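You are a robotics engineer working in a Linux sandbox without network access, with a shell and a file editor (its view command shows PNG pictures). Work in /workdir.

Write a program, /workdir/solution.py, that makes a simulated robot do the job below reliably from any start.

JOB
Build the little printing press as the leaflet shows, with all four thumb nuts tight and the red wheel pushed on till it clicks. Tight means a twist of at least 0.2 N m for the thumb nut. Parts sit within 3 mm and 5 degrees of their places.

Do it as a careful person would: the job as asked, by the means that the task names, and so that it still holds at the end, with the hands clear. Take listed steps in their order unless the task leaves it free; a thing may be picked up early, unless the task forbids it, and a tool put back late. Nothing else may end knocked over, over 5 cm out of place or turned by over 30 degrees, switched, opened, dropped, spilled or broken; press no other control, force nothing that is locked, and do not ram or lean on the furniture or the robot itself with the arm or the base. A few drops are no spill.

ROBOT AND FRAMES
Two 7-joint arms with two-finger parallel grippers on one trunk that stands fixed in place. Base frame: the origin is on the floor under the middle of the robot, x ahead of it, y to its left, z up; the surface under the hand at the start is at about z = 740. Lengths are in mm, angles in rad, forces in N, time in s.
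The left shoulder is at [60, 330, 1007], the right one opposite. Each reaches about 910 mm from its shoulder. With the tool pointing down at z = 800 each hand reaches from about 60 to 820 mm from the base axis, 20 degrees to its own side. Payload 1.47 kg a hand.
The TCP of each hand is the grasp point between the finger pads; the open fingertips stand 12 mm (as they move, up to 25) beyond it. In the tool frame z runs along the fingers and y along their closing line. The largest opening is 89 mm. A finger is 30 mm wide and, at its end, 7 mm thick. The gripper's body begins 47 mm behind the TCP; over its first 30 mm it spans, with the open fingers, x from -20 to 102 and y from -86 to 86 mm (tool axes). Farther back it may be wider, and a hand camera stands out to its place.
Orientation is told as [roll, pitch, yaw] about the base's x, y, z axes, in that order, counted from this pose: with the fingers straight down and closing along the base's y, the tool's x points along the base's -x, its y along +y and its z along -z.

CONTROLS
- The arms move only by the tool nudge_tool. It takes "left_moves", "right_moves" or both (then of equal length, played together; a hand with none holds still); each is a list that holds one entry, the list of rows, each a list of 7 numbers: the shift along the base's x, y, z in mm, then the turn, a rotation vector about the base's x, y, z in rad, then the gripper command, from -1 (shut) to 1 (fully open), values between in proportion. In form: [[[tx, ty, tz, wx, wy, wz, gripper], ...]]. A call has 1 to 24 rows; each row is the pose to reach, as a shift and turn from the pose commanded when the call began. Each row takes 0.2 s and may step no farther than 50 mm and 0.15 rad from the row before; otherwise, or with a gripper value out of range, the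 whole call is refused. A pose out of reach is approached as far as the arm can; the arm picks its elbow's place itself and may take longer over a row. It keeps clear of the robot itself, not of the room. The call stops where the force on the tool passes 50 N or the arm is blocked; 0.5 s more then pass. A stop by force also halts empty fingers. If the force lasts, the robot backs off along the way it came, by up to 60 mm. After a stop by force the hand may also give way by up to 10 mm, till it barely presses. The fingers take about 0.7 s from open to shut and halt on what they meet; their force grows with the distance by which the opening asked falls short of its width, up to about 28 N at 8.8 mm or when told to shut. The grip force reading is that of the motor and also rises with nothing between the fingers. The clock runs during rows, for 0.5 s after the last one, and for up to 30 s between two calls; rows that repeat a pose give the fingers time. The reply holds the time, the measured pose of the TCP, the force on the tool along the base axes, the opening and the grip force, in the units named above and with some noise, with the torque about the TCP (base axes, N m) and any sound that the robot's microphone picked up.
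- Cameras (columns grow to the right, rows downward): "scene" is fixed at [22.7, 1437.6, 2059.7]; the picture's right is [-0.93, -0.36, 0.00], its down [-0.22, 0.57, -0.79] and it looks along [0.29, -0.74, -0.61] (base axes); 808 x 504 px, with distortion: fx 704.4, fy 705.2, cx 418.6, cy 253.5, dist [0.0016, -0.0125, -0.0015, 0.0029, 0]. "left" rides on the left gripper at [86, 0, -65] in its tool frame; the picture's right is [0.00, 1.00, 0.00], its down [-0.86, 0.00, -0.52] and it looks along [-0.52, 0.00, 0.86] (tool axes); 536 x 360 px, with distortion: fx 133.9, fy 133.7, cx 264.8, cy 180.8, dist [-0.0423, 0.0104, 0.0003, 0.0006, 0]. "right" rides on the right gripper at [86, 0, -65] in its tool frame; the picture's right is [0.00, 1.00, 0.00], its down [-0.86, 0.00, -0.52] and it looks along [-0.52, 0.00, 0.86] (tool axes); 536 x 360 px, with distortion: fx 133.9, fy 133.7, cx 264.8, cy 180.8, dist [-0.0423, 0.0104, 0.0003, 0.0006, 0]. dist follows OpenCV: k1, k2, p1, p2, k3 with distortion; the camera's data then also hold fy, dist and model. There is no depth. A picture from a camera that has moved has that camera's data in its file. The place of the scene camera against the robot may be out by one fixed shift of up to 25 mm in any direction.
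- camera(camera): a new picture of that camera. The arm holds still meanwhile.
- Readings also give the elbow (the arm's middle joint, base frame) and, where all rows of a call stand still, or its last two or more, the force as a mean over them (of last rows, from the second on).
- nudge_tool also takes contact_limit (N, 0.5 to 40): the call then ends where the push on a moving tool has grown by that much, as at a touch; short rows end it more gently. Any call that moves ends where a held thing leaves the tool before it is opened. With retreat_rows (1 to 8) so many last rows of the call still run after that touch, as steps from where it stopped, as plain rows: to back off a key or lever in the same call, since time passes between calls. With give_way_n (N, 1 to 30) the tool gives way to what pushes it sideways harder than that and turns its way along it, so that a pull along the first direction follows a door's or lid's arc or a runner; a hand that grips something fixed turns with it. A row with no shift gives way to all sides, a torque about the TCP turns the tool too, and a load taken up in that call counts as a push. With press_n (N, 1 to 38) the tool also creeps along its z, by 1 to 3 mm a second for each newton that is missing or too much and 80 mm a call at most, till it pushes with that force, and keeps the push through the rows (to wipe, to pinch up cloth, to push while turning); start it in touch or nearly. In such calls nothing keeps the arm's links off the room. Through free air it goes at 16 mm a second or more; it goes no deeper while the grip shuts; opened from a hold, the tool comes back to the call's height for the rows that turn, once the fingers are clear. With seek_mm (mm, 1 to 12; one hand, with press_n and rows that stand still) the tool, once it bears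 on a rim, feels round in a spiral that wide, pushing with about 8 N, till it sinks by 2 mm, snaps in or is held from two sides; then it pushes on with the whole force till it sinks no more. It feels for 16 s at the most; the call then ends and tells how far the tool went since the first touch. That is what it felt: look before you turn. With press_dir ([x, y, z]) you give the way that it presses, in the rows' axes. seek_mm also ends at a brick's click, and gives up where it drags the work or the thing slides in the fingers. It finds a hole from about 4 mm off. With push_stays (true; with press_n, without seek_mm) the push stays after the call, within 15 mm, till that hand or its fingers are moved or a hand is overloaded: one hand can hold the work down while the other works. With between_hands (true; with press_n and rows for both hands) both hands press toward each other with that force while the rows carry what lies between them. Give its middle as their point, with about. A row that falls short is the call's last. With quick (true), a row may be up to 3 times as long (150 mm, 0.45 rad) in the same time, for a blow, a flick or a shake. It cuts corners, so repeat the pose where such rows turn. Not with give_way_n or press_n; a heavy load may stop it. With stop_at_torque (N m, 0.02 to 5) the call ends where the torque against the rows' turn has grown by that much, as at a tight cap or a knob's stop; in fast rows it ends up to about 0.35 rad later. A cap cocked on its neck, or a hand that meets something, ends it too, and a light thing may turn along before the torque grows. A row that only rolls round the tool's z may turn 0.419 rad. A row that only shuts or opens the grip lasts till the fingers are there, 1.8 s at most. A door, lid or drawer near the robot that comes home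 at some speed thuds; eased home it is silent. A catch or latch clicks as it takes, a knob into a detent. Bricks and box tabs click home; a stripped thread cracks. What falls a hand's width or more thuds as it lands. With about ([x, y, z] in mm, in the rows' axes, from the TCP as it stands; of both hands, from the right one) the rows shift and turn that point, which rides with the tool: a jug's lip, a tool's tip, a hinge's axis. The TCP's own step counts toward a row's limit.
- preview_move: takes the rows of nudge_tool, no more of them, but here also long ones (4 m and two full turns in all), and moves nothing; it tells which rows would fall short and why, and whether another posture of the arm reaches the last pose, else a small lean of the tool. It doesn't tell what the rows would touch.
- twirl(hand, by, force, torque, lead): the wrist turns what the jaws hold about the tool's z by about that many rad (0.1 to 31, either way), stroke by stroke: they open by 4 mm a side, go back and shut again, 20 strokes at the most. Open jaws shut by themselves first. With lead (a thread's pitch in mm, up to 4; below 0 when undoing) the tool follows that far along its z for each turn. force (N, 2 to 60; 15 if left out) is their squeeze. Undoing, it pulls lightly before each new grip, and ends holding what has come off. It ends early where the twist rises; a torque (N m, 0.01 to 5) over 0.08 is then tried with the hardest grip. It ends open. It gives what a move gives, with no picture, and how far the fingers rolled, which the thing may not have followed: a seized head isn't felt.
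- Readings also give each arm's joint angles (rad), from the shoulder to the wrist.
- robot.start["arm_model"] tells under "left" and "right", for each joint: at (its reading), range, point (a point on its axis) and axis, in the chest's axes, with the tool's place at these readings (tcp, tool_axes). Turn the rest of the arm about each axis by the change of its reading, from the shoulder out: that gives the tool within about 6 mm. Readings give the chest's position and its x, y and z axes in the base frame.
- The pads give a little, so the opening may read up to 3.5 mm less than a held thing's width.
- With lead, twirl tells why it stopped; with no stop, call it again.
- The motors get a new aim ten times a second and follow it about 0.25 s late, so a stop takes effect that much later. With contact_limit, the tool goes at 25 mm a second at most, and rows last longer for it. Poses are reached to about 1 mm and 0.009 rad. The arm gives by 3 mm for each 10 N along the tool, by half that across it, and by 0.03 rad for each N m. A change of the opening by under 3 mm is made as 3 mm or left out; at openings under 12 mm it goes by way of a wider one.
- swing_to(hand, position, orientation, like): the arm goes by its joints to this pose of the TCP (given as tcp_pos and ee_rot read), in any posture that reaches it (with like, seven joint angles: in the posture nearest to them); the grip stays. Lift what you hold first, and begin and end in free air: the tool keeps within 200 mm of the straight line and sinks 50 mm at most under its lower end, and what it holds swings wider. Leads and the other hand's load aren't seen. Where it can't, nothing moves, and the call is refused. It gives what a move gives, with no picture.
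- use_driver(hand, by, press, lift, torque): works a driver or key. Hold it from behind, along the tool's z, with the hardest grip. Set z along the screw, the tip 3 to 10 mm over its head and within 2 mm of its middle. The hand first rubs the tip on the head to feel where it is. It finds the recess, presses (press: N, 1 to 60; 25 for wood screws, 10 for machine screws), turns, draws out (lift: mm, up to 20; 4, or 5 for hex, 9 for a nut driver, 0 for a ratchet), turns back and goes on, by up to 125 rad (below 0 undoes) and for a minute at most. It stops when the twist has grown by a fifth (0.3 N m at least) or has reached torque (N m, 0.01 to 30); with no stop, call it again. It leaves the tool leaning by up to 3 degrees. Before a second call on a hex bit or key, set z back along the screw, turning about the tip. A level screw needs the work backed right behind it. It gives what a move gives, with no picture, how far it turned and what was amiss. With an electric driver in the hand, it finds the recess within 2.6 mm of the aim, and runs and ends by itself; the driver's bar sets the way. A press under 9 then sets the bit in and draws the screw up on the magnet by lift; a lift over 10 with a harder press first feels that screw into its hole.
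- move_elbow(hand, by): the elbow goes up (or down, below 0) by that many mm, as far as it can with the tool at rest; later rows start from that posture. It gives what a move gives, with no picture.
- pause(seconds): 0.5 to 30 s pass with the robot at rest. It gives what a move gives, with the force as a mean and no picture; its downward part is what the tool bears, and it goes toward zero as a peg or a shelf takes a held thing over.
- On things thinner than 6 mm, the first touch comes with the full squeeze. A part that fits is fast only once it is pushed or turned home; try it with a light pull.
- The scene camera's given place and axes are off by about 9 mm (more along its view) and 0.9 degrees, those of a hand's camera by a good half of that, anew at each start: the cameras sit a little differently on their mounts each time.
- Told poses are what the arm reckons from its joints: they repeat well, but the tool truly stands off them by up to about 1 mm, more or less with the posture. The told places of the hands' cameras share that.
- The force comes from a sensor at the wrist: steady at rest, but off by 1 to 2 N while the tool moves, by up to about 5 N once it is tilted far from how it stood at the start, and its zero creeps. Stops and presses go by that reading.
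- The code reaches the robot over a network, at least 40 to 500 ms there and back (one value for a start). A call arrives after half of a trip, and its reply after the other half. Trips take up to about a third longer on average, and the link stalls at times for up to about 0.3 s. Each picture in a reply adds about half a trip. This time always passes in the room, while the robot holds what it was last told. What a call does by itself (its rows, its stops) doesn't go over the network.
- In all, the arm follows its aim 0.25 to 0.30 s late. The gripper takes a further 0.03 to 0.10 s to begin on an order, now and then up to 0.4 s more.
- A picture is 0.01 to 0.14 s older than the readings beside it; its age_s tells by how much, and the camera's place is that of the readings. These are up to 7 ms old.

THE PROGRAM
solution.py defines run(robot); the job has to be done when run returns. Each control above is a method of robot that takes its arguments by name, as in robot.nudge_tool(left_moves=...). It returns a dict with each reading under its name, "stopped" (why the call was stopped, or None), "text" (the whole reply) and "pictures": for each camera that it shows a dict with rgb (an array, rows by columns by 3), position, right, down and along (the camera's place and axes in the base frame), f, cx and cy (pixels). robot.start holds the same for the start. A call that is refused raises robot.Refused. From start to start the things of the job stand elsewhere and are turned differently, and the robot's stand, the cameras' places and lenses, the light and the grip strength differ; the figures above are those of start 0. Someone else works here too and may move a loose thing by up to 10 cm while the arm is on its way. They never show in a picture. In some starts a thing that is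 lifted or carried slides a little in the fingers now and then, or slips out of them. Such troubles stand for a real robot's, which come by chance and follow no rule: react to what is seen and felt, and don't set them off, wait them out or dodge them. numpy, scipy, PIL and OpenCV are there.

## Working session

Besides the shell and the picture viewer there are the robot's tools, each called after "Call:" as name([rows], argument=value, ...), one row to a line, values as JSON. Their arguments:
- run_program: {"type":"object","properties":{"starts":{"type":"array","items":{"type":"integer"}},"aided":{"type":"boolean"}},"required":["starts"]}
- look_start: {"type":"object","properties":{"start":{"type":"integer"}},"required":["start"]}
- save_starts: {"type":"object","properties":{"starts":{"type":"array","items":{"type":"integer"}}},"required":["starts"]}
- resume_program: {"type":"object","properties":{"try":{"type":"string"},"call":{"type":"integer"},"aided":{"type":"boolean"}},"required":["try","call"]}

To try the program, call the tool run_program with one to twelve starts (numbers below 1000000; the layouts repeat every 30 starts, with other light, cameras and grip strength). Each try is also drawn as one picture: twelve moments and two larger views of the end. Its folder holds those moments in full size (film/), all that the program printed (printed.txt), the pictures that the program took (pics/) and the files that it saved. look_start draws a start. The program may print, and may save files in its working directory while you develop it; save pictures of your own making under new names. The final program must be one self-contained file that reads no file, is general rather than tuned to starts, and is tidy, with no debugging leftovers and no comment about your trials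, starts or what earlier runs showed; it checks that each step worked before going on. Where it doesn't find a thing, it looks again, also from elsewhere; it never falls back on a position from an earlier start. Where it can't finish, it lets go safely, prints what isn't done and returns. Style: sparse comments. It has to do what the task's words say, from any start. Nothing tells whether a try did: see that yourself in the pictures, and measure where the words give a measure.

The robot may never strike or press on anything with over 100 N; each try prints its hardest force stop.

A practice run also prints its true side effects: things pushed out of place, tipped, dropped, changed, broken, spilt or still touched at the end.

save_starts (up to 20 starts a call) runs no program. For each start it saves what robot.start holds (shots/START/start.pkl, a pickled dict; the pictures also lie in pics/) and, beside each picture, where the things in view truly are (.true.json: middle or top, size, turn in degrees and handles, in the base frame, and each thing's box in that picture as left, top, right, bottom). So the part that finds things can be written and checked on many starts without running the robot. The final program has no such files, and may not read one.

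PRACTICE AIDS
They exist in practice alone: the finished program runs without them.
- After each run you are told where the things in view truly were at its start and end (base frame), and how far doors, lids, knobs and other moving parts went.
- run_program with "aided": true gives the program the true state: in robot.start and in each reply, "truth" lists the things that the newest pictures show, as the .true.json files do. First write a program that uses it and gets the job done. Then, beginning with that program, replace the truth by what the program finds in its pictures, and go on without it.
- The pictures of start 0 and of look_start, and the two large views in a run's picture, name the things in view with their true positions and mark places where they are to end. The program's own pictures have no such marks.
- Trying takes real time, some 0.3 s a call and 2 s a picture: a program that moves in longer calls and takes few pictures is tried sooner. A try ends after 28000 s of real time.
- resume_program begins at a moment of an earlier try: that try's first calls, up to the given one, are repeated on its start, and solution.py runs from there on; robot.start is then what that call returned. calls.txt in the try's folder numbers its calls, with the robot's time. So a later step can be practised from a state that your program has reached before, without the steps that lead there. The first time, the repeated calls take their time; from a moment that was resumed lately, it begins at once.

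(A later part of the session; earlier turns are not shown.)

```bash
cd /workdir/dev; sed -n 268,283p src/i_job.py; cat src/h_rig.py; cat src/f_find.py
```

```text
        for _ in range(32):
            left, push = (arm.T - tool)[:3, 3] @ way, (arm.force - idle) @ way
            firm = push > 44 or self.clicked if kind is WHEEL else push > (8 if left < 1.5 else 20)
            if firm or left < -7 or not arm.send([shifted(arm.T, -way)] * 3):
                break
        arm.line(shifted(arm.T, 25 * way), pace=0.3)
        if not (self.clicked if kind is WHEEL else abs(left) < 2.5):
            arm.shunned.append(tool)
            raise Trouble(f"the {kind.name} does not go home")
        thing.T = home

    def recover(self):
        """Frees the hands after a step has gone wrong, and looks for what was lost."""
        for arm in self.arms:
            thing = arm.load
            if thing and arm.gap < 4:


# ---------------------------------------------------------------- moving and looking about the table

class Rig:
    """The robot and what it knows of the table."""

    def __init__(self, robot):
        self.robot, self.reading = robot, dict(robot.start)
        self.arms = [Arm(self, hand) for hand in HANDS]
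        self.F, self.things, self.rests, self.busy = None, [], [], None
        self.lost, self.slots, self.clicked, self.depth = [], [], False, 200

    def call(self, name, **arguments):
        try:
            reply = getattr(self.robot, name)(**arguments)
        except self.robot.Refused as refusal:
            raise Trouble(f"the robot refused: {refusal}")
        self.reading.update(reply)
        self.clicked |= any(sound in str(reply.get("heard")) for sound in ("snap", "click"))
        return reply

    def look(self, arm):
        return View(self.call("camera", camera=arm.hand)["pictures"][arm.hand], arm)

    def loose(self, kind):
        return [t for t in self.things if t.kind is kind and t.seat is None]

    def solids(self, *but):
        return [(FRAME, self.F), (BACKDROP, self.F @ flat(self.depth, 0, 0))] + [(t.solid, t.T) for t in self.things if t not in but]

    def obstacles(self, *but):
        return self.solids(*but) + self.rests if self.F is not None else []

    def parking(self, arm):
        return tool_pose(vec(360, 470 * arm.side, 1030, 0, 0, 1.57 * arm.side))

    def park(self):
        if self.busy:
            self.travel(self.busy, self.parking(self.busy), hold=0)
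        self.busy = None

    def travel(self, arm, goal, gap=None, hold=2):
        """Goes through free air to `goal`: straight where the arm stays well placed, else by its joints, high up."""
        if self.busy is not arm:
            self.park()
        self.busy, load = arm, arm.load
        hand, obstacles = gripper(round(arm.gap if gap is None else gap))[0], self.obstacles(load)
        if gap is not None and abs(gap - arm.asked) > 2:
            if clearance([(hand, arm.T)], obstacles, 6) < 6:
                self.travel(arm, tool_pose(arm.raised(stance(arm.T), 970)), hold=0)
            arm.jaws(gap)

        def room(T):
            return clearance([(hand, T)] + ([(load.solid, T @ load.hold)] if load else []), obstacles, 14)

        route = arm.route(arm.T, arm.q, goal, room, obstacles)
        upright = arm.upright(goal)
        if route is None or upright is not None and np.abs(route[1] - upright)[:6].max() > (1.0 if load else 0.6):
            here, there = (tool_pose(arm.raised(stance(T), 1030)) for T in (arm.T, goal))
            start = arm.upright(there)
            if start is not None and arm.route(there, start, goal, room, obstacles):
                up = arm.route(arm.T, arm.q, here, room, obstacles) \
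                    or arm.route(arm.T, arm.q, tool_pose(arm.raised(stance(here) * (1, 1, 1, 0, 0, 1), 0)), room, obstacles)
                if not (arm.drive(up[0], room) if up else arm.creep(*map(tool_pose, arm.climb(stance(arm.T), 1030)), limit=10) < 20):
                    raise Trouble("the arm was stopped on its way up")
                if not arm.swing(there) and arm.swing(self.parking(arm)):
                    arm.swing(there)
                route = arm.route(arm.T, arm.q, goal, room, obstacles)
        if route is None or not arm.drive(route[0] + [goal] * max(hold, not route[0]), room):
            arm.shunned.append(goal)
            raise Trouble("the arm was stopped on its way" if route else "there is no free way")

    def tour(self, arm, stances):
        """Pictures from those of these stances that the arm gets to."""
        for s in stances:
            try:
                self.travel(arm, tool_pose(arm.raised(vec(*s), 0)), None if arm.load else OPEN)
            except Trouble:
                continue
            yield self.look(arm)

    def round_trip(self, arm, shift=0):
        (x, y), s = self.F[:2, 3] + shift, arm.side
        return list(self.tour(arm, [
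            (520, y + 330 * s, 990, 0, 0, 0.7 * s), (x - 20, y + 10 * s, 935, 0, 0, (0.45 if y * s < 230 else 0.9) * s),
            (x - 10, y, 935, 0, 0, 1.57 * s), (x + 20, y, 935, 0, -0.4, 3.14 * s),
            (x + 30, y + 280 * s, 960, 0, -0.5, 3.14 * s), (450, y + 230 * s, 960, 0, -0.5, 3.14 * s)]))

    def survey(self):
        """Finds the frame, sets the hand cameras right by it, and finds the parts."""
        views = [View(self.reading["pictures"][arm.hand], arm) for arm in self.arms]
        for arm in self.arms:
            arm.swing(self.parking(arm))
        self.F = find_frame(views)
        for arm, y in itertools.product(self.arms, (0, 250)):
            if self.F is None:
                self.F = find_frame(list(self.tour(arm, [(480, y * arm.side, 1100, 0, 0, a * arm.side) for a in (0.7, 1.57)])))
        if self.F is None:
            raise Trouble("the frame was not found")
        views, fits = [], []
        for arm in self.arms:
            own = self.round_trip(arm)
            if len(own) < 3:
                raise Trouble("the frame can't be looked at")
            F, _ = calibrate(own, self.F, (14, 10, 8, 6, 4, 3))
            F, support = calibrate(own, F, (2, 1.5, 1.5))
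            views += own
            fits.append((support - 0.002 * np.linalg.norm(F[:3, 3] - arm.shoulder), F))
        self.F = max(fits, key=lambda fit: fit[0])[1]
        self.depth = find_leaflet(self.F, views)
        for kind in BOLD_FIRST:
            for find in discover(kind, len(kind.seats), views, self.solids(), self.area(self.F[:2, 3], 690), False):
                self.things.append(Thing(kind, find.T))
                if kind.rest:
                    self.rests.append((kind.rest, flat(*find.T[:2, 3], TABLE, heading(find.T))))
                    self.slots.append((kind, find.T))

    def area(self, place, half):
        x, y = place
        return table_grid(3.0, TABLE, (max(x - half, 255), min(x + half, self.F[0, 3] + self.depth + 80)), (y - half, y + half))

    def missing(self, kind):
        return len(kind.seats) - sum(t.kind is kind for t in self.things)

    def forget(self, thing):
        self.things.remove(thing)
        self.lost.append(thing.middle[:2])

    def vantages(self, arm, place):
        (x, y), s, z = place, arm.side, 1000 if arm.load else 920
        return [arm.raised(vec(*v), 0) for v in (
            (x, y, z, 0, 0, 1.57 * s), (x - 70, y + 60 * s, z, 0, 0, 0.7 * s), (x - 20, y - 70 * s, z, 0, -0.2, 2.6 * s),
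            (x + 20, y, z + 40, 0, -0.4, 3.14 * s), (x - 60, y, z + 60, 0, 0, 0.3 * s), (x - 20, y, z, 0, -0.4, -1.57 * s))]

    def view_of(self, thing, arm, tool, gap=None):
        """A picture of a loose part from this tool pose or, if it is hidden from there, from a better one."""
        others = self.solids(thing, arm.load)
        share = showing(thing, tool, others)
        if share < 0.5:
            shares = [(min(showing(thing, tool_pose(s), others), 0.8), s) for s in self.vantages(arm, thing.middle[:2])]
            for view in self.tour(arm, [s for better, s in sorted(shares, key=lambda pair: -pair[0]) if better > share + 0.15]):
                return view
        self.travel(arm, tool, gap)
        return self.look(arm)

    def search_near(self, place):
        """Looks from three sides at a place where something is amiss, and finds anew the parts that have moved."""
        arm = min(self.arms, key=lambda a: abs(place[1] - a.shoulder[1]) - 150 * (a is self.busy))
        views = list(itertools.islice(self.tour(arm, self.vantages(arm, place)), 3))
        if len(views) < 2:
            return
        for thing in [t for t in self.things if t.seat is None and np.linalg.norm(t.middle[:2] - place) < 200]:
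            find = Find(thing.kind, thing.T, views, self.solids(thing), 0.3)
            if find.pixels > 150 and find.mark < 0.1:
                self.things.remove(thing)
        for kind in filter(self.missing, BOLD_FIRST):
            for find in discover(kind, self.missing(kind), views, self.solids(), self.area(place, 300), True):
                self.things.append(Thing(kind, find.T))
                if np.linalg.norm(self.things[-1].middle[:2] - place) > 150:
                    self.forget(self.things[-1])

    def follow_up(self):
        """Looks at the places where parts were lost or glimpsed."""
        for _ in range(6):
            if self.lost and any(map(self.missing, KINDS)):
                self.search_near(self.lost.pop(0))
        self.lost.clear()

    def search(self, kinds):
        """Looks all over the table for the missing parts of these kinds; False if some stay missing."""
        for shift in (vec(0, 0), vec(60, -110), vec(-80, 110), vec(-150, -200)):
            if any(map(self.missing, kinds)):
                views = [view for arm in sorted(self.arms, key=lambda a: a is not self.busy) for view in self.round_trip(arm, shift)]
                for kind in filter(self.missing, kinds):
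                    finds = discover(kind, self.missing(kind) + 1, views, self.solids(), self.area(self.F[:2, 3], 750), True)
                    self.lost += [apply(find.T, kind.solid.middle)[:2] for find in finds]
                self.follow_up()
        return not any(map(self.missing, kinds))


# ---------------------------------------------------------------- finding things

def likeness(S, T, views, others):
    """The mean odds of the right colours over what should show of S at T, and how many pixels that is."""
    aims = S.low + (S.high - S.low) * (np.arange(500)[:, None] * vec(0.8192, 0.6710, 0.5497) % 1)
    total = count = 1e-6
    for view in views:
        eye = apply(inv(T), view.T[:3, 3])
        rays = unit(aims - eye)
        reach, piece, _ = S.cast(eye, rays)
        P, stuff = apply(T, eye + rays[piece >= 0] * reach[piece >= 0, None]), S.stuff[piece[piece >= 0]]
        area = np.abs(unit(S.middle - eye)) @ ((S.high - S.low).prod() / (S.high - S.low))
        weight = view.density(P) * ~view.hidden(P, others) * area / len(aims)
        for name in view.odds.keys() & set(stuff):
            i = stuff == name
            total += view.sample(view.odds[name], view.pixels(P[None, i]))[0] @ weight[i]
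            count += weight[i].sum()
    return total / count, count


def match(S, poses, views, masks, reach, step):
    """That one of the poses, shifted along the table by up to `reach`, whose silhouettes cover the best colours."""
    centre = apply(poses[0], S.middle)
    n, m = int(1.5 * S.radius / step) + 1, int(reach / step)
    line = np.arange(-n - m, n + m + 1) * step
    grid = centre + np.stack(np.meshgrid(line, line, [0], indexing="ij"), -1)[:, :, 0]
    stuffs = sorted(views[0].odds.keys() & set(S.stuff))
    ends = np.cumsum([2 * rings.shape[1] for rings, _ in S.pieces])[:-1]
    scores = np.zeros((len(poses), 2 * m + 1, 2 * m + 1))
    for view, mask in zip(views, masks):
        eye, uv = view.T[:3, 3], view.pixels(grid)
        maps = [view.sample(view.odds[stuff] * mask, uv, cv2.BORDER_CONSTANT) for stuff in stuffs]
        weight = (eye[2] - centre[2]) / np.linalg.norm(eye - centre) ** 2
        for score, T in zip(scores, poses):
            P = apply(T, S.corners)
            P = eye + (P - eye) * (eye[2] - centre[2]) / np.maximum(eye[2] - P[:, 2:], 10)
            canvas = np.zeros((2 * n + 1,) * 2, np.uint8)
            for points, stuff in zip(np.split((P - centre)[:, 1::-1] / step + n, ends), S.stuff):
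                paint(canvas, points, stuffs.index(stuff) + 1 if stuff in stuffs else 0)
            for k, image in enumerate(maps):
                score += weight * cv2.matchTemplate(image, np.float32(canvas == k + 1), cv2.TM_CCORR)
    k, i, j = np.unravel_index(scores.argmax(), scores.shape)
    return shifted(poses[k], vec(i - m, j - m, 0) * step)


def best_views(S, T, views, others, most=6):
    P = apply(T, S.probes[::len(S.probes) // 25])
    worth = [np.sum(view.density(P) * ~view.hidden(P, others)) for view in views]
    return [views[k] for k in np.argsort(worth)[::-1][:most] if worth[k] > 0.1 * max(worth)]


def turned(S, T, angles):
    return [nudged(T, vec(0, 0, 0, 0, 0, a), S.middle) for a in angles]


def locate(S, poses, views, masks, reach):
    """A coarse match, then a finer one about it."""
    step = max(S.radius / 18, 1.5)
    T = match(S, poses, views, masks, reach, step)
    return match(S, turned(S, T, np.radians([0, -8, -4, 4, 8])), views, masks, 2 * step, step / 2)


def peaks(stuff, grid, size, views, masks):
    """Places on this grid where the pictures agree on a colour, the likeliest first."""
    total, seen = 0.0, 0.0
    for view, mask in zip(views, masks):
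        uv, weight = view.pixels(grid), np.sqrt(view.density(grid))
        total += weight * view.sample(view.odds[stuff] * mask, uv)
        seen += weight * view.sample(mask, uv)
    score = cv2.GaussianBlur(total / (seen + 0.25 * np.sqrt(len(views))), (0, 0), size / 12)
    while score.max() > 0.15:
        place = grid.reshape(-1, 3)[score.argmax()]
        score[np.linalg.norm(grid - place, axis=2) < 1.3 * size] = 0
        yield place


def bareness(S, T, views, others):
    """What share of the table round about S looks bare."""
    a = np.arange(24) * np.pi / 12
    u, P = np.c_[np.cos(a), np.sin(a), 0 * a], apply(T, S.corners)
    ring = np.vstack([P[(P @ u.T).argmax(0)] + u * d for d in (7, 16)]) * (1, 1, 0) + TABLE * EZ
    bare = count = 1e-6
    for view in views:
        weight = view.density(ring) * ~view.hidden(ring, [(S, T), *others])
        bare += weight @ (view.sample(view.odds["table"], view.pixels(ring[None]))[0] > 0)
        count += weight.sum()
    return bare / count


def find_frame(views):
    masks = [view.uncovered([]) for view in views]
    for x, y, _ in itertools.islice(peaks("green", table_grid(3.0, TABLE + 70), 120, views, masks), 4):
        F = locate(FRAME, turned(FRAME, flat(x, y, TABLE), np.radians(range(-80, 90, 10))), views, masks, 90)
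        colour, pixels = likeness(FRAME, F, views, [])
        if colour > 1.3 and pixels > 1000:
            return F
    return None


def find_leaflet(F, views):
    """How far behind the frame the leaflet stands: the table shows up to its foot."""
    grid, bare, seen = apply(F, table_grid(3.0, 0, (110, 290), (-200, 120))), 0.0, 1e-9
    for view in views:
        uv = view.pixels(grid)
        weight = view.density(grid) * view.sample(view.uncovered([(FRAME, F)]), uv)
        bare, seen = bare + weight * view.sample(view.odds["table"], uv), seen + weight
    return 110 + 3 * np.cumsum(np.median(bare / seen, 1)).argmax()


def rested(kind, T):
    """T put level on the table or on the part's rest, where it is nearly so."""
    for R, shelf in itertools.product(kind.lies, (kind.shelf, 0)):
        lean = np.cross(T[:3, :3] @ R[2], EZ)
        even = nudged(T, np.r_[0, 0, 0, lean], kind.solid.middle)
        even[2, 3] = kind.lying(R, shelf)[2, 3]
        if T[2, :3] @ R[2] > np.cos(0.06) and abs(even[2, 3] - T[2, 3]) < 4:
            return even
    return T


class Find:
    """A part fitted to the pictures. Its mark is above nil if it is really there; its score ranks it among rivals."""

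    def __init__(self, kind, T, views, others, doubt=1.0):
        S, self.views = kind.solid, best_views(kind.solid, T, views, others)
        sway = doubt * (0.01 + kind.shelf / 160)
        sigma = [4, 4, doubt * (1 + kind.shelf / 3), sway, sway, 0.1]
        T, _, _ = settle(S, T, self.views, sigma, (7, 4, 3, 2)[kind is not BED:], others)
        self.T, self.support, _ = settle(S, rested(kind, T), self.views, [2, 2, 0.3, 0.003, 0.003, 0.03], (2, 1.5), others)
        self.colour, self.pixels = likeness(S, self.T, self.views, others)
        self.score = self.support + 0.2 * self.colour
        self.mark = min(self.support - 0.2, self.score - 0.55, self.pixels / 40 - 1)


def identify(kind, place, views, masks, others, tipped):
    """The best fit of a part near this place, however it is turned; with `tipped`, however it lies."""
    S, finds = kind.solid, []
    for k, R in enumerate(kind.lies if tipped else kind.lies[:1]):
        T = shifted(kind.lying(R, kind.shelf * (k == 0)), place * (1, 1, 0))
        near = best_views(S, T, views, others)
        span = 1 if kind is NUT and abs(R[2, 2]) > 0.9 else 180
        for flip in (0, 180)[:1 + (span > 1 and (k > 0 or not kind.flips))] if near else ():
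            yaws = np.radians(np.arange(0, span, 12) + flip - 84)
            rough = locate(S, turned(S, T, yaws), near, [masks[view] for view in near], max(0.8 * S.radius, 14))
            finds.append(Find(kind, rough, views, others))
            finds[-1].score -= 0.02 * (k > 0 or flip > 0)
    finds.sort(key=lambda find: -find.score)
    for find in finds[:2] if tipped and len(views) > 1 else ():
        leaning = Find(kind, find.T, views, others, 25 if kind.rest is None else 2)
        leaning.score -= 0.06
        if clearance([(S, leaning.T)], others, 4, 0) < 4 or bareness(S, leaning.T, leaning.views, others) < 0.7:
            finds.append(leaning)
    return max(finds, key=lambda find: find.score, default=None)


def discover(kind, wanted, views, others, grid, tipped):
    """The likeliest parts of this kind over this grid."""
    S, found, others = kind.solid, [], list(others)
    masks = {view: view.uncovered(others) for view in views}
    height = kind.lying(np.eye(3), kind.shelf)[2, 3] + S.middle[2] - TABLE
    grid = grid + EZ * (min(height, 30) if tipped else height)

    def vacant(p, margin):
        return all(B.distance(apply(inv(TB), p[None]), 20) > margin and np.linalg.norm(apply(TB, B.middle) - p) > 12
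                   for B, TB in others)

    places = (p for p in peaks(kind.stuff, grid, max(kind.width, 20), views, masks.values()) if vacant(p, 4))
    for place in itertools.islice(places, wanted + 4):
        find = identify(kind, place, views, masks, others, tipped)
        if find:
            find.mark -= max(0, 0.6 - bareness(S, find.T, find.views, others))
            if find.mark > 0 and vacant(apply(find.T, S.middle), 0):
                found.append(find)
                others.append((S, find.T))
                masks.update({view: mask * view.uncovered([(S, find.T)]) for view, mask in masks.items()})
        if sum(find.mark > 0.28 for find in found) >= wanted:
            break
    return sorted(found, key=lambda find: -find.mark)[:wanted]
```

```bash
cd /workdir/dev; cat src/a_math.py src/d_arm.py src/g_plan.py
```

```text
"""Builds the proof press: bearings, rollers, bed, bridges, thumb nuts and hand wheel."""
import functools
import itertools

import cv2
import numpy as np
from scipy.spatial.transform import Rotation

EX, EY, EZ = np.eye(3)
DOWN = np.diag([-1.0, 1.0, -1.0])
TABLE = 740.0
HANDS = ("left", "right")
OPEN = 88.8
REACH = 643.0
HOVER = 55.0
PITCH = 1.0
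STEP = 2 * np.pi / 45
CAMERA = (86, 0, -65)
PINE = (0.2, -0.36)


def vec(*a):
    return np.array(a, float)


def unit(v):
    return v / np.maximum(np.linalg.norm(v, axis=-1, keepdims=True), 1e-12)


def rot(v):
    return cv2.Rodrigues(np.asarray(v, float))[0]


def rotvec(R):
    return Rotation.from_matrix(R).as_rotvec()


def wrap(a, period=2 * np.pi):
    return (a + period / 2) % period - period / 2


def pose(p=(0, 0, 0), R=np.eye(3)):
    T = np.eye(4)
    T[:3, :3], T[:3, 3] = R, p
    return T


def flat(x, y, z, yaw=0.0):
    return pose((x, y, z), rot(EZ * yaw))


def inv(T):
    return pose(-T[:3, :3].T @ T[:3, 3], T[:3, :3].T)


def apply(T, P):
    return np.asarray(P, float) @ T[:3, :3].T + T[:3, 3]


def twist(d):
    return pose(d[:3], rot(d[3:]))


def shifted(T, d):
    return T + pose(d) - np.eye(4)


def nudged(T, d, about):
    """T shifted by d[:3] and turned by d[3:] about one of its points, in the base's axes."""
    R = rot(d[3:]) @ T[:3, :3]
    return pose(apply(T, about) + d[:3] - R @ about, R)


def heading(T):
    return float(np.arctan2(T[1, 0], T[0, 0]))


def apart(A, B):
    return float(np.linalg.norm(A[:3, 3] - B[:3, 3])), float(np.linalg.norm(rotvec(A[:3, :3] @ B[:3, :3].T)))




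# ---------------------------------------------------------------- arms

class Trouble(Exception):
    """A step did not go as planned."""


class Stuck(Exception):
    """The job can't go on."""


def stance(T):
    """A tool pose as position, lean (a level rotation vector) and yaw."""
    axis = np.cross(-EZ, T[:3, 2])
    lean = unit(axis) * np.arctan2(np.linalg.norm(axis), -T[2, 2])
    return np.r_[T[:3, 3], lean[:2], heading(rot(-lean) @ T[:3, :3] @ DOWN)]


def tool_pose(s):
    return pose(s[:3], rot((s[3], s[4], 0)) @ rot(EZ * s[5]) @ DOWN)


def alike(tools, T, angle):
    """How nearly these tool poses are turned like T, from 0 to 1."""
    return np.exp(-(np.abs(tools[:, :3, :3] - T[:3, :3]).max((1, 2)) / angle) ** 2)


def spread(way, pace):
    """Poses along straight legs between stances, each leg eased in and out."""
    poses = []
    for a, b in zip(way, way[1:]):
        d = b - a
        size = max(np.linalg.norm(d[:3]) / 48, (np.linalg.norm(d[3:5]) + abs(d[5])) / 0.145) / pace
        if size > 1e-3:
            steps = np.ones(int(size) + 2 if size > 0.3 else 1)
            steps[[0, -1]] = 0.5
            poses += [tool_pose(a + d * s) for s in np.cumsum(steps) / steps.sum()]
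    return poses


class Arm:
    def __init__(self, rig, hand):
        self.rig, self.hand = rig, hand
        model, chest = rig.reading["arm_model"][hand], vec(*rig.reading["chest position"])
        self.zero, self.limits = np.array(model["at"]), np.array(model["range"])
        self.pivots, self.axes = np.array(model["point"]) + chest, unit(np.array(model["axis"]))
        self.tool = pose(np.array(model["tcp"]) + chest, np.array(model["tool_axes"]).T)
        self.shoulder = self.pivots[0]
        self.side = np.sign(self.shoulder[1])
        self.asked, self.load, self.mount, self.shunned = OPEN, None, np.eye(4), []

    def get(self, name):
        return np.array(self.rig.reading[f"{self.hand}_{name}"], float)

    @property
    def T(self):
        return pose(self.get("tcp_pos"), Rotation.from_euler("xyz", self.get("ee_rot")).as_matrix() @ DOWN)

    @property
    def q(self):
        return self.get("joint angles")

    @property
    def gap(self):
        return float(np.clip(self.get("finger_gap"), 0, OPEN))

    @property
    def force(self):
        return self.get("force")

    def chain(self, q):
        R, t, axes, pivots = np.eye(3), np.zeros(3), [], []
        for axis, pivot, angle in zip(self.axes, self.pivots, q - self.zero):
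            axes.append(R @ axis)
            pivots.append(R @ pivot + t)
            turn = rot(axis * angle)
            t, R = t + R @ (pivot - turn @ pivot), R @ turn
        return pose(t, R) @ self.tool, np.array(axes), np.array(pivots)

    def stretch(self, T):
        """How far the wrist would be from the shoulder."""
        back = T[..., :3, 3] - 246.8 * T[..., :3, 2] - self.shoulder
        along = np.sum(back * T[..., :3, 2], -1)
        return np.hypot(along, np.sqrt(np.maximum(np.sum(back ** 2, -1) - along ** 2, 0)) - 76)

    def spans(self, tools):
        """Which of these tool poses are neither too far nor, as the hand rises from them, too near."""
        stretches = [self.stretch(shifted(tools, h * EZ)) for h in (0, 60, 120, 180)]
        return (stretches[0] <= REACH) & (np.min(stretches, 0) > 222)

    def aversion(self, tools):
        """A cost for tool poses like those at which something has failed."""
        return sum((0.6 * alike(tools, T, 0.4) * (np.linalg.norm(tools[:, :2, 3] - T[:2, 3], axis=1) < 60)
                    for T in self.shunned), np.zeros(len(tools)))

    def solve(self, q, T, free=1.0):
        """The least joint motion that brings the tool to T, as the robot would make it."""
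        scale = vec(1e-3, 1e-3, 1e-3, 0.3, 0.3, 0.3)
        for _ in range(10):
            now, axes, pivots = self.chain(q)
            error = np.r_[T[:3, 3] - now[:3, 3], cv2.Rodrigues(T[:3, :3] @ now[:3, :3].T)[0][:, 0]] * scale
            if np.abs(error).max() < 5e-4:
                return q, np.linspace(pivots[4], pivots[3], 10)
            J = np.vstack([np.cross(axes, now[:3, 3] - pivots).T, axes.T]) * scale[:, None] * free
            q = q + J.T @ np.linalg.solve(J @ J.T + 1e-5 * np.eye(6), error)
        return q, None

    def follow(self, q, poses, obstacles=()):
        """The joint angles after these poses, or None if the arm can't follow them."""
        low, high = np.minimum(self.limits[:, 0] + 0.07, self.q - 0.1), np.maximum(self.limits[:, 1] - 0.07, self.q + 0.1)
        for T in poses:
            q, forearm = self.solve(q, T)
            if forearm is None or np.any(q < low) or np.any(q > high) \
                    or not 250 < np.linalg.norm(forearm[0] - self.shoulder) < REACH + 3:
                return None
            lowest = forearm[:, 2].min() - TABLE
            if lowest < 80 or lowest < 300 and any(B.distance(apply(inv(TB), forearm), 80) < 70 for B, TB in obstacles):
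                return None
        return q

    def upright(self, T, obstacles=()):
        """Joint angles for this pose with the elbow on top, or None."""
        s = stance(T)
        q = vec(np.arctan2(s[1] - self.shoulder[1], s[0] - self.shoulder[0]), 0.2, 0, 1.6, 0, 1.0, 0)
        seed, axes, _ = self.chain(q)
        q[6] = np.sign(axes[6, 2]) * wrap(s[5] - stance(seed)[5])
        a = stance(self.chain(q)[0])
        s[5] = a[5] + wrap(s[5] - a[5])
        for share in (0.35, 0.7, 1.0):
            q, _ = self.solve(q, tool_pose(a + (s - a) * share), vec(1, 1, 0, 1, 1, 1, 1))
        q[6] = wrap(q[6])
        return self.follow(q, [T], obstacles)

    def reaches(self, poses, obstacles=()):
        """Whether the arm can stand at the first of these poses and go on through the others."""
        q = self.upright(poses[0], obstacles)
        end = None if q is None else self.follow(q, poses[1:], obstacles)
        return end is not None and max(abs(q[6]), abs(end[6])) < 2.85

    def raised(self, s, height):
        s = np.r_[s[:2], max(height, s[2]), s[3:]]
        for _ in range(40):
            if self.stretch(tool_pose(s)) <= REACH:
                break
            s[:2] -= 5 * unit(s[:2] - self.shoulder[:2])
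        return s

    def climb(self, s, height):
        """Stances from s up to this height, as straight up as the arm's reach allows."""
        way = [self.raised(s, h) for h in np.linspace(s[2], height, 9)]
        straight = sum(np.all(w[:2] == s[:2]) for w in way)
        return [s] + [way[k] for k in sorted({max(straight - 1, 0), min(straight + 2, 8), 8})]

    def route(self, here, q, goal, room, obstacles):
        """Poses that lead to `goal` with `room` to spare, and the joints there."""
        a, b = stance(here), stance(goal)
        turn = wrap(b[5] - a[5])
        ends = [(here[:3, 3], min(room(here), 3.5) - 1.5), (goal[:3, 3], np.clip(room(goal), 1, 3.5) - 1.5)]
        yaws = (a[5] + turn, a[5] + turn - np.copysign(2 * np.pi, turn))
        for (margin, slope), b[5] in itertools.product([(12, 0.3), (5, 0.05)], yaws):
            for rise in (None, 0, 30, 60, 100, 150, 210):
                height = max(a[2], b[2]) + (rise or 0)
                way = [a, b] if rise is None else self.climb(a, height) + self.climb(b, height)[::-1]
                if all(room(T) >= min([margin] + [r + slope * max(0, np.linalg.norm(T[:2, 3] - p[:2]) - 8) for p, r in ends])
                       for T in spread(way, margin / 36)):
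                    poses = spread(way, min(margin / 12, 0.7 if self.load else 1.0))
                    after = self.follow(q, poses, obstacles)
                    if after is not None:
                        return poses, after
                    if rise:
                        break
        return None

    def drive(self, poses, room):
        """Follows a route, slowly and by touch where there is little room."""
        narrow = [room(T) < 8 for T in (self.T, *poses)]
        for slow, leg in itertools.groupby(range(len(poses)), lambda k: narrow[k] or narrow[k + 1]):
            if not self.send([poses[k] for k in leg], **({"contact_limit": 15} if slow else {})):
                return False
        return True

    def send(self, poses, gaps=None, **mode):
        """Runs rows through these poses; False if they were cut short. A hand that is held up goes back."""
        origin, done, idle = self.T, 0, self.force
        gaps = np.broadcast_to(self.asked if gaps is None else gaps, len(poses))
        if poses and apart(origin, poses[0])[1] > 0.145:
            poses, gaps = [origin @ pose(R=rot(rotvec((inv(origin) @ poses[0])[:3, :3]) / 2)), *poses], [gaps[0], *gaps]
        while done < len(poses):
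            count = sum(1 for _ in itertools.takewhile(lambda T: apart(T, origin)[1] < 2.6, poses[done:done + 24]))
            way = [origin, *poses[done:done + count]]
            reply = self.nudge(way, gaps[done:], **mode)
            origin, done = way[-1], done + count
            if reply["stopped"] or "out of reach" in reply["text"]:
                return False
            if apart(self.T, origin)[0] > 5 and np.linalg.norm(self.force) > np.linalg.norm(idle) + 12:
                self.nudge(way[::-1], [self.asked] * count)
                self.shunned.append(origin)
                raise Trouble("the hand was held up")
        return True

    def nudge(self, way, gaps, **mode):
        rows = [np.r_[(T - way[0])[:3, 3], rotvec(T[:3, :3] @ way[0][:3, :3].T), np.clip(2 * gap / OPEN - 1, -1, 1)].tolist()
                for T, gap in zip(way[1:], gaps)]
        reply = self.rig.call("nudge_tool", **{f"{self.hand}_moves": [rows]}, **mode)
        self.asked = float(gaps[len(rows) - 1])
        self.check_load()
        return reply

    def check_load(self):
        if self.load and abs(self.gap - self.load.width) > 3:
            raise Trouble(f"the {self.load.kind.name} slipped")

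    def line(self, *goals, pace=0.6, hold=1, gap=None, **mode):
        way = np.array([stance(T) for T in (self.T, *goals)])
        way[:, 5] = np.unwrap(way[:, 5])
        return self.send(spread(way, pace) + [goals[-1]] * hold, gap, **mode)

    def creep(self, *goals, limit=4):
        """Goes slowly through these poses till something is touched; tells how far it stays off the last."""
        self.line(*goals, pace=0.06, contact_limit=limit)
        return apart(self.T, goals[-1])[0]

    def back(self, by):
        """Draws the tool back along the fingers, as far as the arm reaches."""
        self.line(tool_pose(self.raised(stance(self.T @ flat(0, 0, -by)), 0)), hold=0)

    def jaws(self, gap):
        self.load = None
        self.send([self.T], gap)

    def swing(self, T):
        """Goes to T by the joints, ending with the elbow on top; False if the robot finds no way."""
        try:
            self.rig.call("swing_to", hand=self.hand, position=T[:3, 3].tolist(), like=self.upright(T).tolist(),
                          orientation=Rotation.from_matrix(T[:3, :3] @ DOWN).as_euler("xyz").tolist())
        except Trouble:
            return False
        self.check_load()
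        return True


# ---------------------------------------------------------------- choosing grasps

def over(kind, tool, height):
    """The tool on its way down to a part, which stays midway between the fingers; the wheel's rim needs a slanting way."""
    return shifted(tool, height * (-tool[:3, 2] if kind is WHEEL else unit(EZ - tool[2, 1] * tool[:3, 1])))


def blocked(tools, gap, obstacles):
    """Which of these tool poses put a corner of the hand into the table or an obstacle."""
    corners = gripper(round(gap))[0].corners
    corners = np.c_[corners, np.ones(len(corners))][corners[:, 2] > -115].T
    hit = (tools[:, 2] @ corners).min(1) < TABLE + 1.4
    for B, TB in obstacles:
        if not hit.all() and np.linalg.norm(tools[0, :3, 3] - apply(TB, B.middle)) < B.radius + 230:
            free = np.nonzero(~hit)[0]
            Q = ((inv(TB) @ tools[free])[:, :3] @ corners).transpose(0, 2, 1)
            near = np.all((Q > B.low) & (Q < B.high), -1)
            hit[free[np.nonzero(near)[0][B.distances(Q[near]) < 1.4]]] = True
    return hit


class Stop:
    """All ways for one arm to stand at a part, to take it or to leave it; checked as they are asked for."""

    def __init__(self, arm, thing, T, obstacles, rise=None, way=EZ, drop=0, rough=True):
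        self.arm, self.thing, self.obstacles, self.rise, self.way, self.drop = arm, thing, obstacles, rise, way, drop
        self.kind = kind = thing.kind
        self.parts = T @ kind.turns
        lean = np.arccos(np.clip(-kind.holds[:, :3, 2] @ self.parts[:, 2, :3].T, -1, 1))
        g, v = np.nonzero((lean < 1.15) & ((kind.penalties[:, None] < ROUGH) | rough))
        tools, lean = self.parts[v] @ kind.holds[g], lean[g, v]
        stretch = np.maximum(arm.stretch(tools), arm.stretch(shifted(tools, way * (rise or HOVER))))
        inward = np.sum(tools[:, :2, 0] * unit(arm.shoulder[:2] - tools[:, :2, 3]), -1)
        cost = lean ** 2 + 0.3 * lean + 0.01 * np.maximum(stretch - REACH + 20, 0) + 2 * np.maximum(inward - 0.9, 0)
        cost += arm.aversion(tools)
        good = (stretch <= REACH) & arm.spans(tools)
        for width in set(kind.widths):
            i = good & (kind.widths[g] == width)
            good[i] = ~blocked(shifted(tools[i], way * drop), width + 9, obstacles)
        self.grasps, self.turns, self.tools, self.cost = g[good], v[good], tools[good], cost[good]
        self.checked, self.detail = np.zeros(len(self.cost), bool), np.zeros(len(self.cost))

    def least(self):
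        """For each grasp, the cost of its cheapest way."""
        least = np.full(len(self.kind.holds), np.inf)
        np.minimum.at(least, self.grasps, self.cost)
        return least

    def cheapest(self, grasp):
        return np.where(self.grasps == grasp, self.cost, np.inf).argmin()

    def check(self, i):
        """Checks one way; like ways that aren't checked yet then count as less hopeful."""
        grasp, tool = self.grasps[i], self.tools[i]
        if not self.kind.fits(grasp):
            self.cost[self.grasps == grasp] = np.inf
            return 0
        extra, detail = (self.leaving if self.rise else self.taking)(tool, self.kind.widths[grasp])
        same = ~self.checked & (np.abs(self.tools - tool).max((1, 2)) < 1e-3)
        self.cost[same] += extra
        self.checked[same], self.detail[same] = True, detail
        self.cost[~self.checked] += 0.002 + 0.3 * min(extra, 0.3) * alike(self.tools[~self.checked], tool, 0.2)
        return 1

    def room(self, gap, *tools):
        least = 5.0
        for T in tools:
            if least > 1.4:
                least = min(least, clearance([(gripper(round(gap))[0], T)], self.obstacles, 5))
        return least

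    def taking(self, tool, width):
        room = self.room(width, tool, shifted(tool, 15 * EZ))
        hover = over(self.kind, tool, HOVER)
        for spare in (24, 16, 10) if room > 1.4 and self.arm.stretch(hover) < REACH else ():
            wide = self.room(width + spare, *(over(self.kind, tool, d) for d in (0, 20, 38, HOVER)))
            if wide > (3.5 if spare > 10 else 2):
                if self.arm.reaches([hover, tool], self.obstacles):
                    unseen = max(0.8 - showing(Thing(self.kind, self.parts[0]), hover, self.obstacles), 0)
                    return 0.01 * (24 - spare) + 0.04 * (10 - room - wide) + 0.6 * unseen, width + spare
                break
        return np.inf, 0

    def leaving(self, seated, width):
        drops = [d for d in (0, 2, 4, 6, 8, 10, 12, 14, 16, 19, 22, 28, 36, 46, 56, 66) if d <= self.drop]
        if self.room(width + 9, shifted(seated, self.way * self.drop)) > 1.4:
            for drop in drops:
                tool = shifted(seated, self.way * drop)
                room = self.room(width + 9, tool, tool @ flat(0, 0, -18))
                if room > (2.4 if drop < self.drop else 1.4):
                    room = min(room, self.room(width, *(shifted(seated, self.way * h) for h in np.linspace(drop, self.rise, 3))))
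                    if room > 1.4 and self.arm.reaches([shifted(seated, self.way * self.rise), tool], self.obstacles):
                        return 0.02 * drop + 0.04 * (5 - room), drop
        return np.inf, 0


class Plan:
    def __init__(self, source, target, i, j):
        self.source, self.arm, self.thing, self.grasp = source, source.arm, source.thing, source.grasps[i]
        self.hold, self.width = source.kind.holds[self.grasp], source.kind.widths[self.grasp]
        self.turn, self.gap = source.kind.turns[source.turns[i]], source.detail[i]
        self.goal, self.drop, self.rise, self.way = target.parts[target.turns[j]], target.detail[j], target.rise, target.way


def best_plan(pairs, patience=600):
    """A cheap grasp that works at both stops of one of these pairs, or None."""
    least = {stop: stop.least() for pair in pairs for stop in pair}
    while patience > 0 and pairs:
        totals = np.array([least[a] + least[b] + a.kind.penalties for a, b in pairs])
        if not np.isfinite(totals.min()):
            break
        k, grasp = np.unravel_index(totals.argmin(), totals.shape)
        a, b = pairs[k]
        i, j = a.cheapest(grasp), b.cheapest(grasp)
        if a.checked[i] and b.checked[j]:
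            return Plan(a, b, i, j)
        stop, i = (b, j) if a.checked[i] else (a, i)
        patience -= stop.check(i)
        least[stop] = stop.least()
    return None
```

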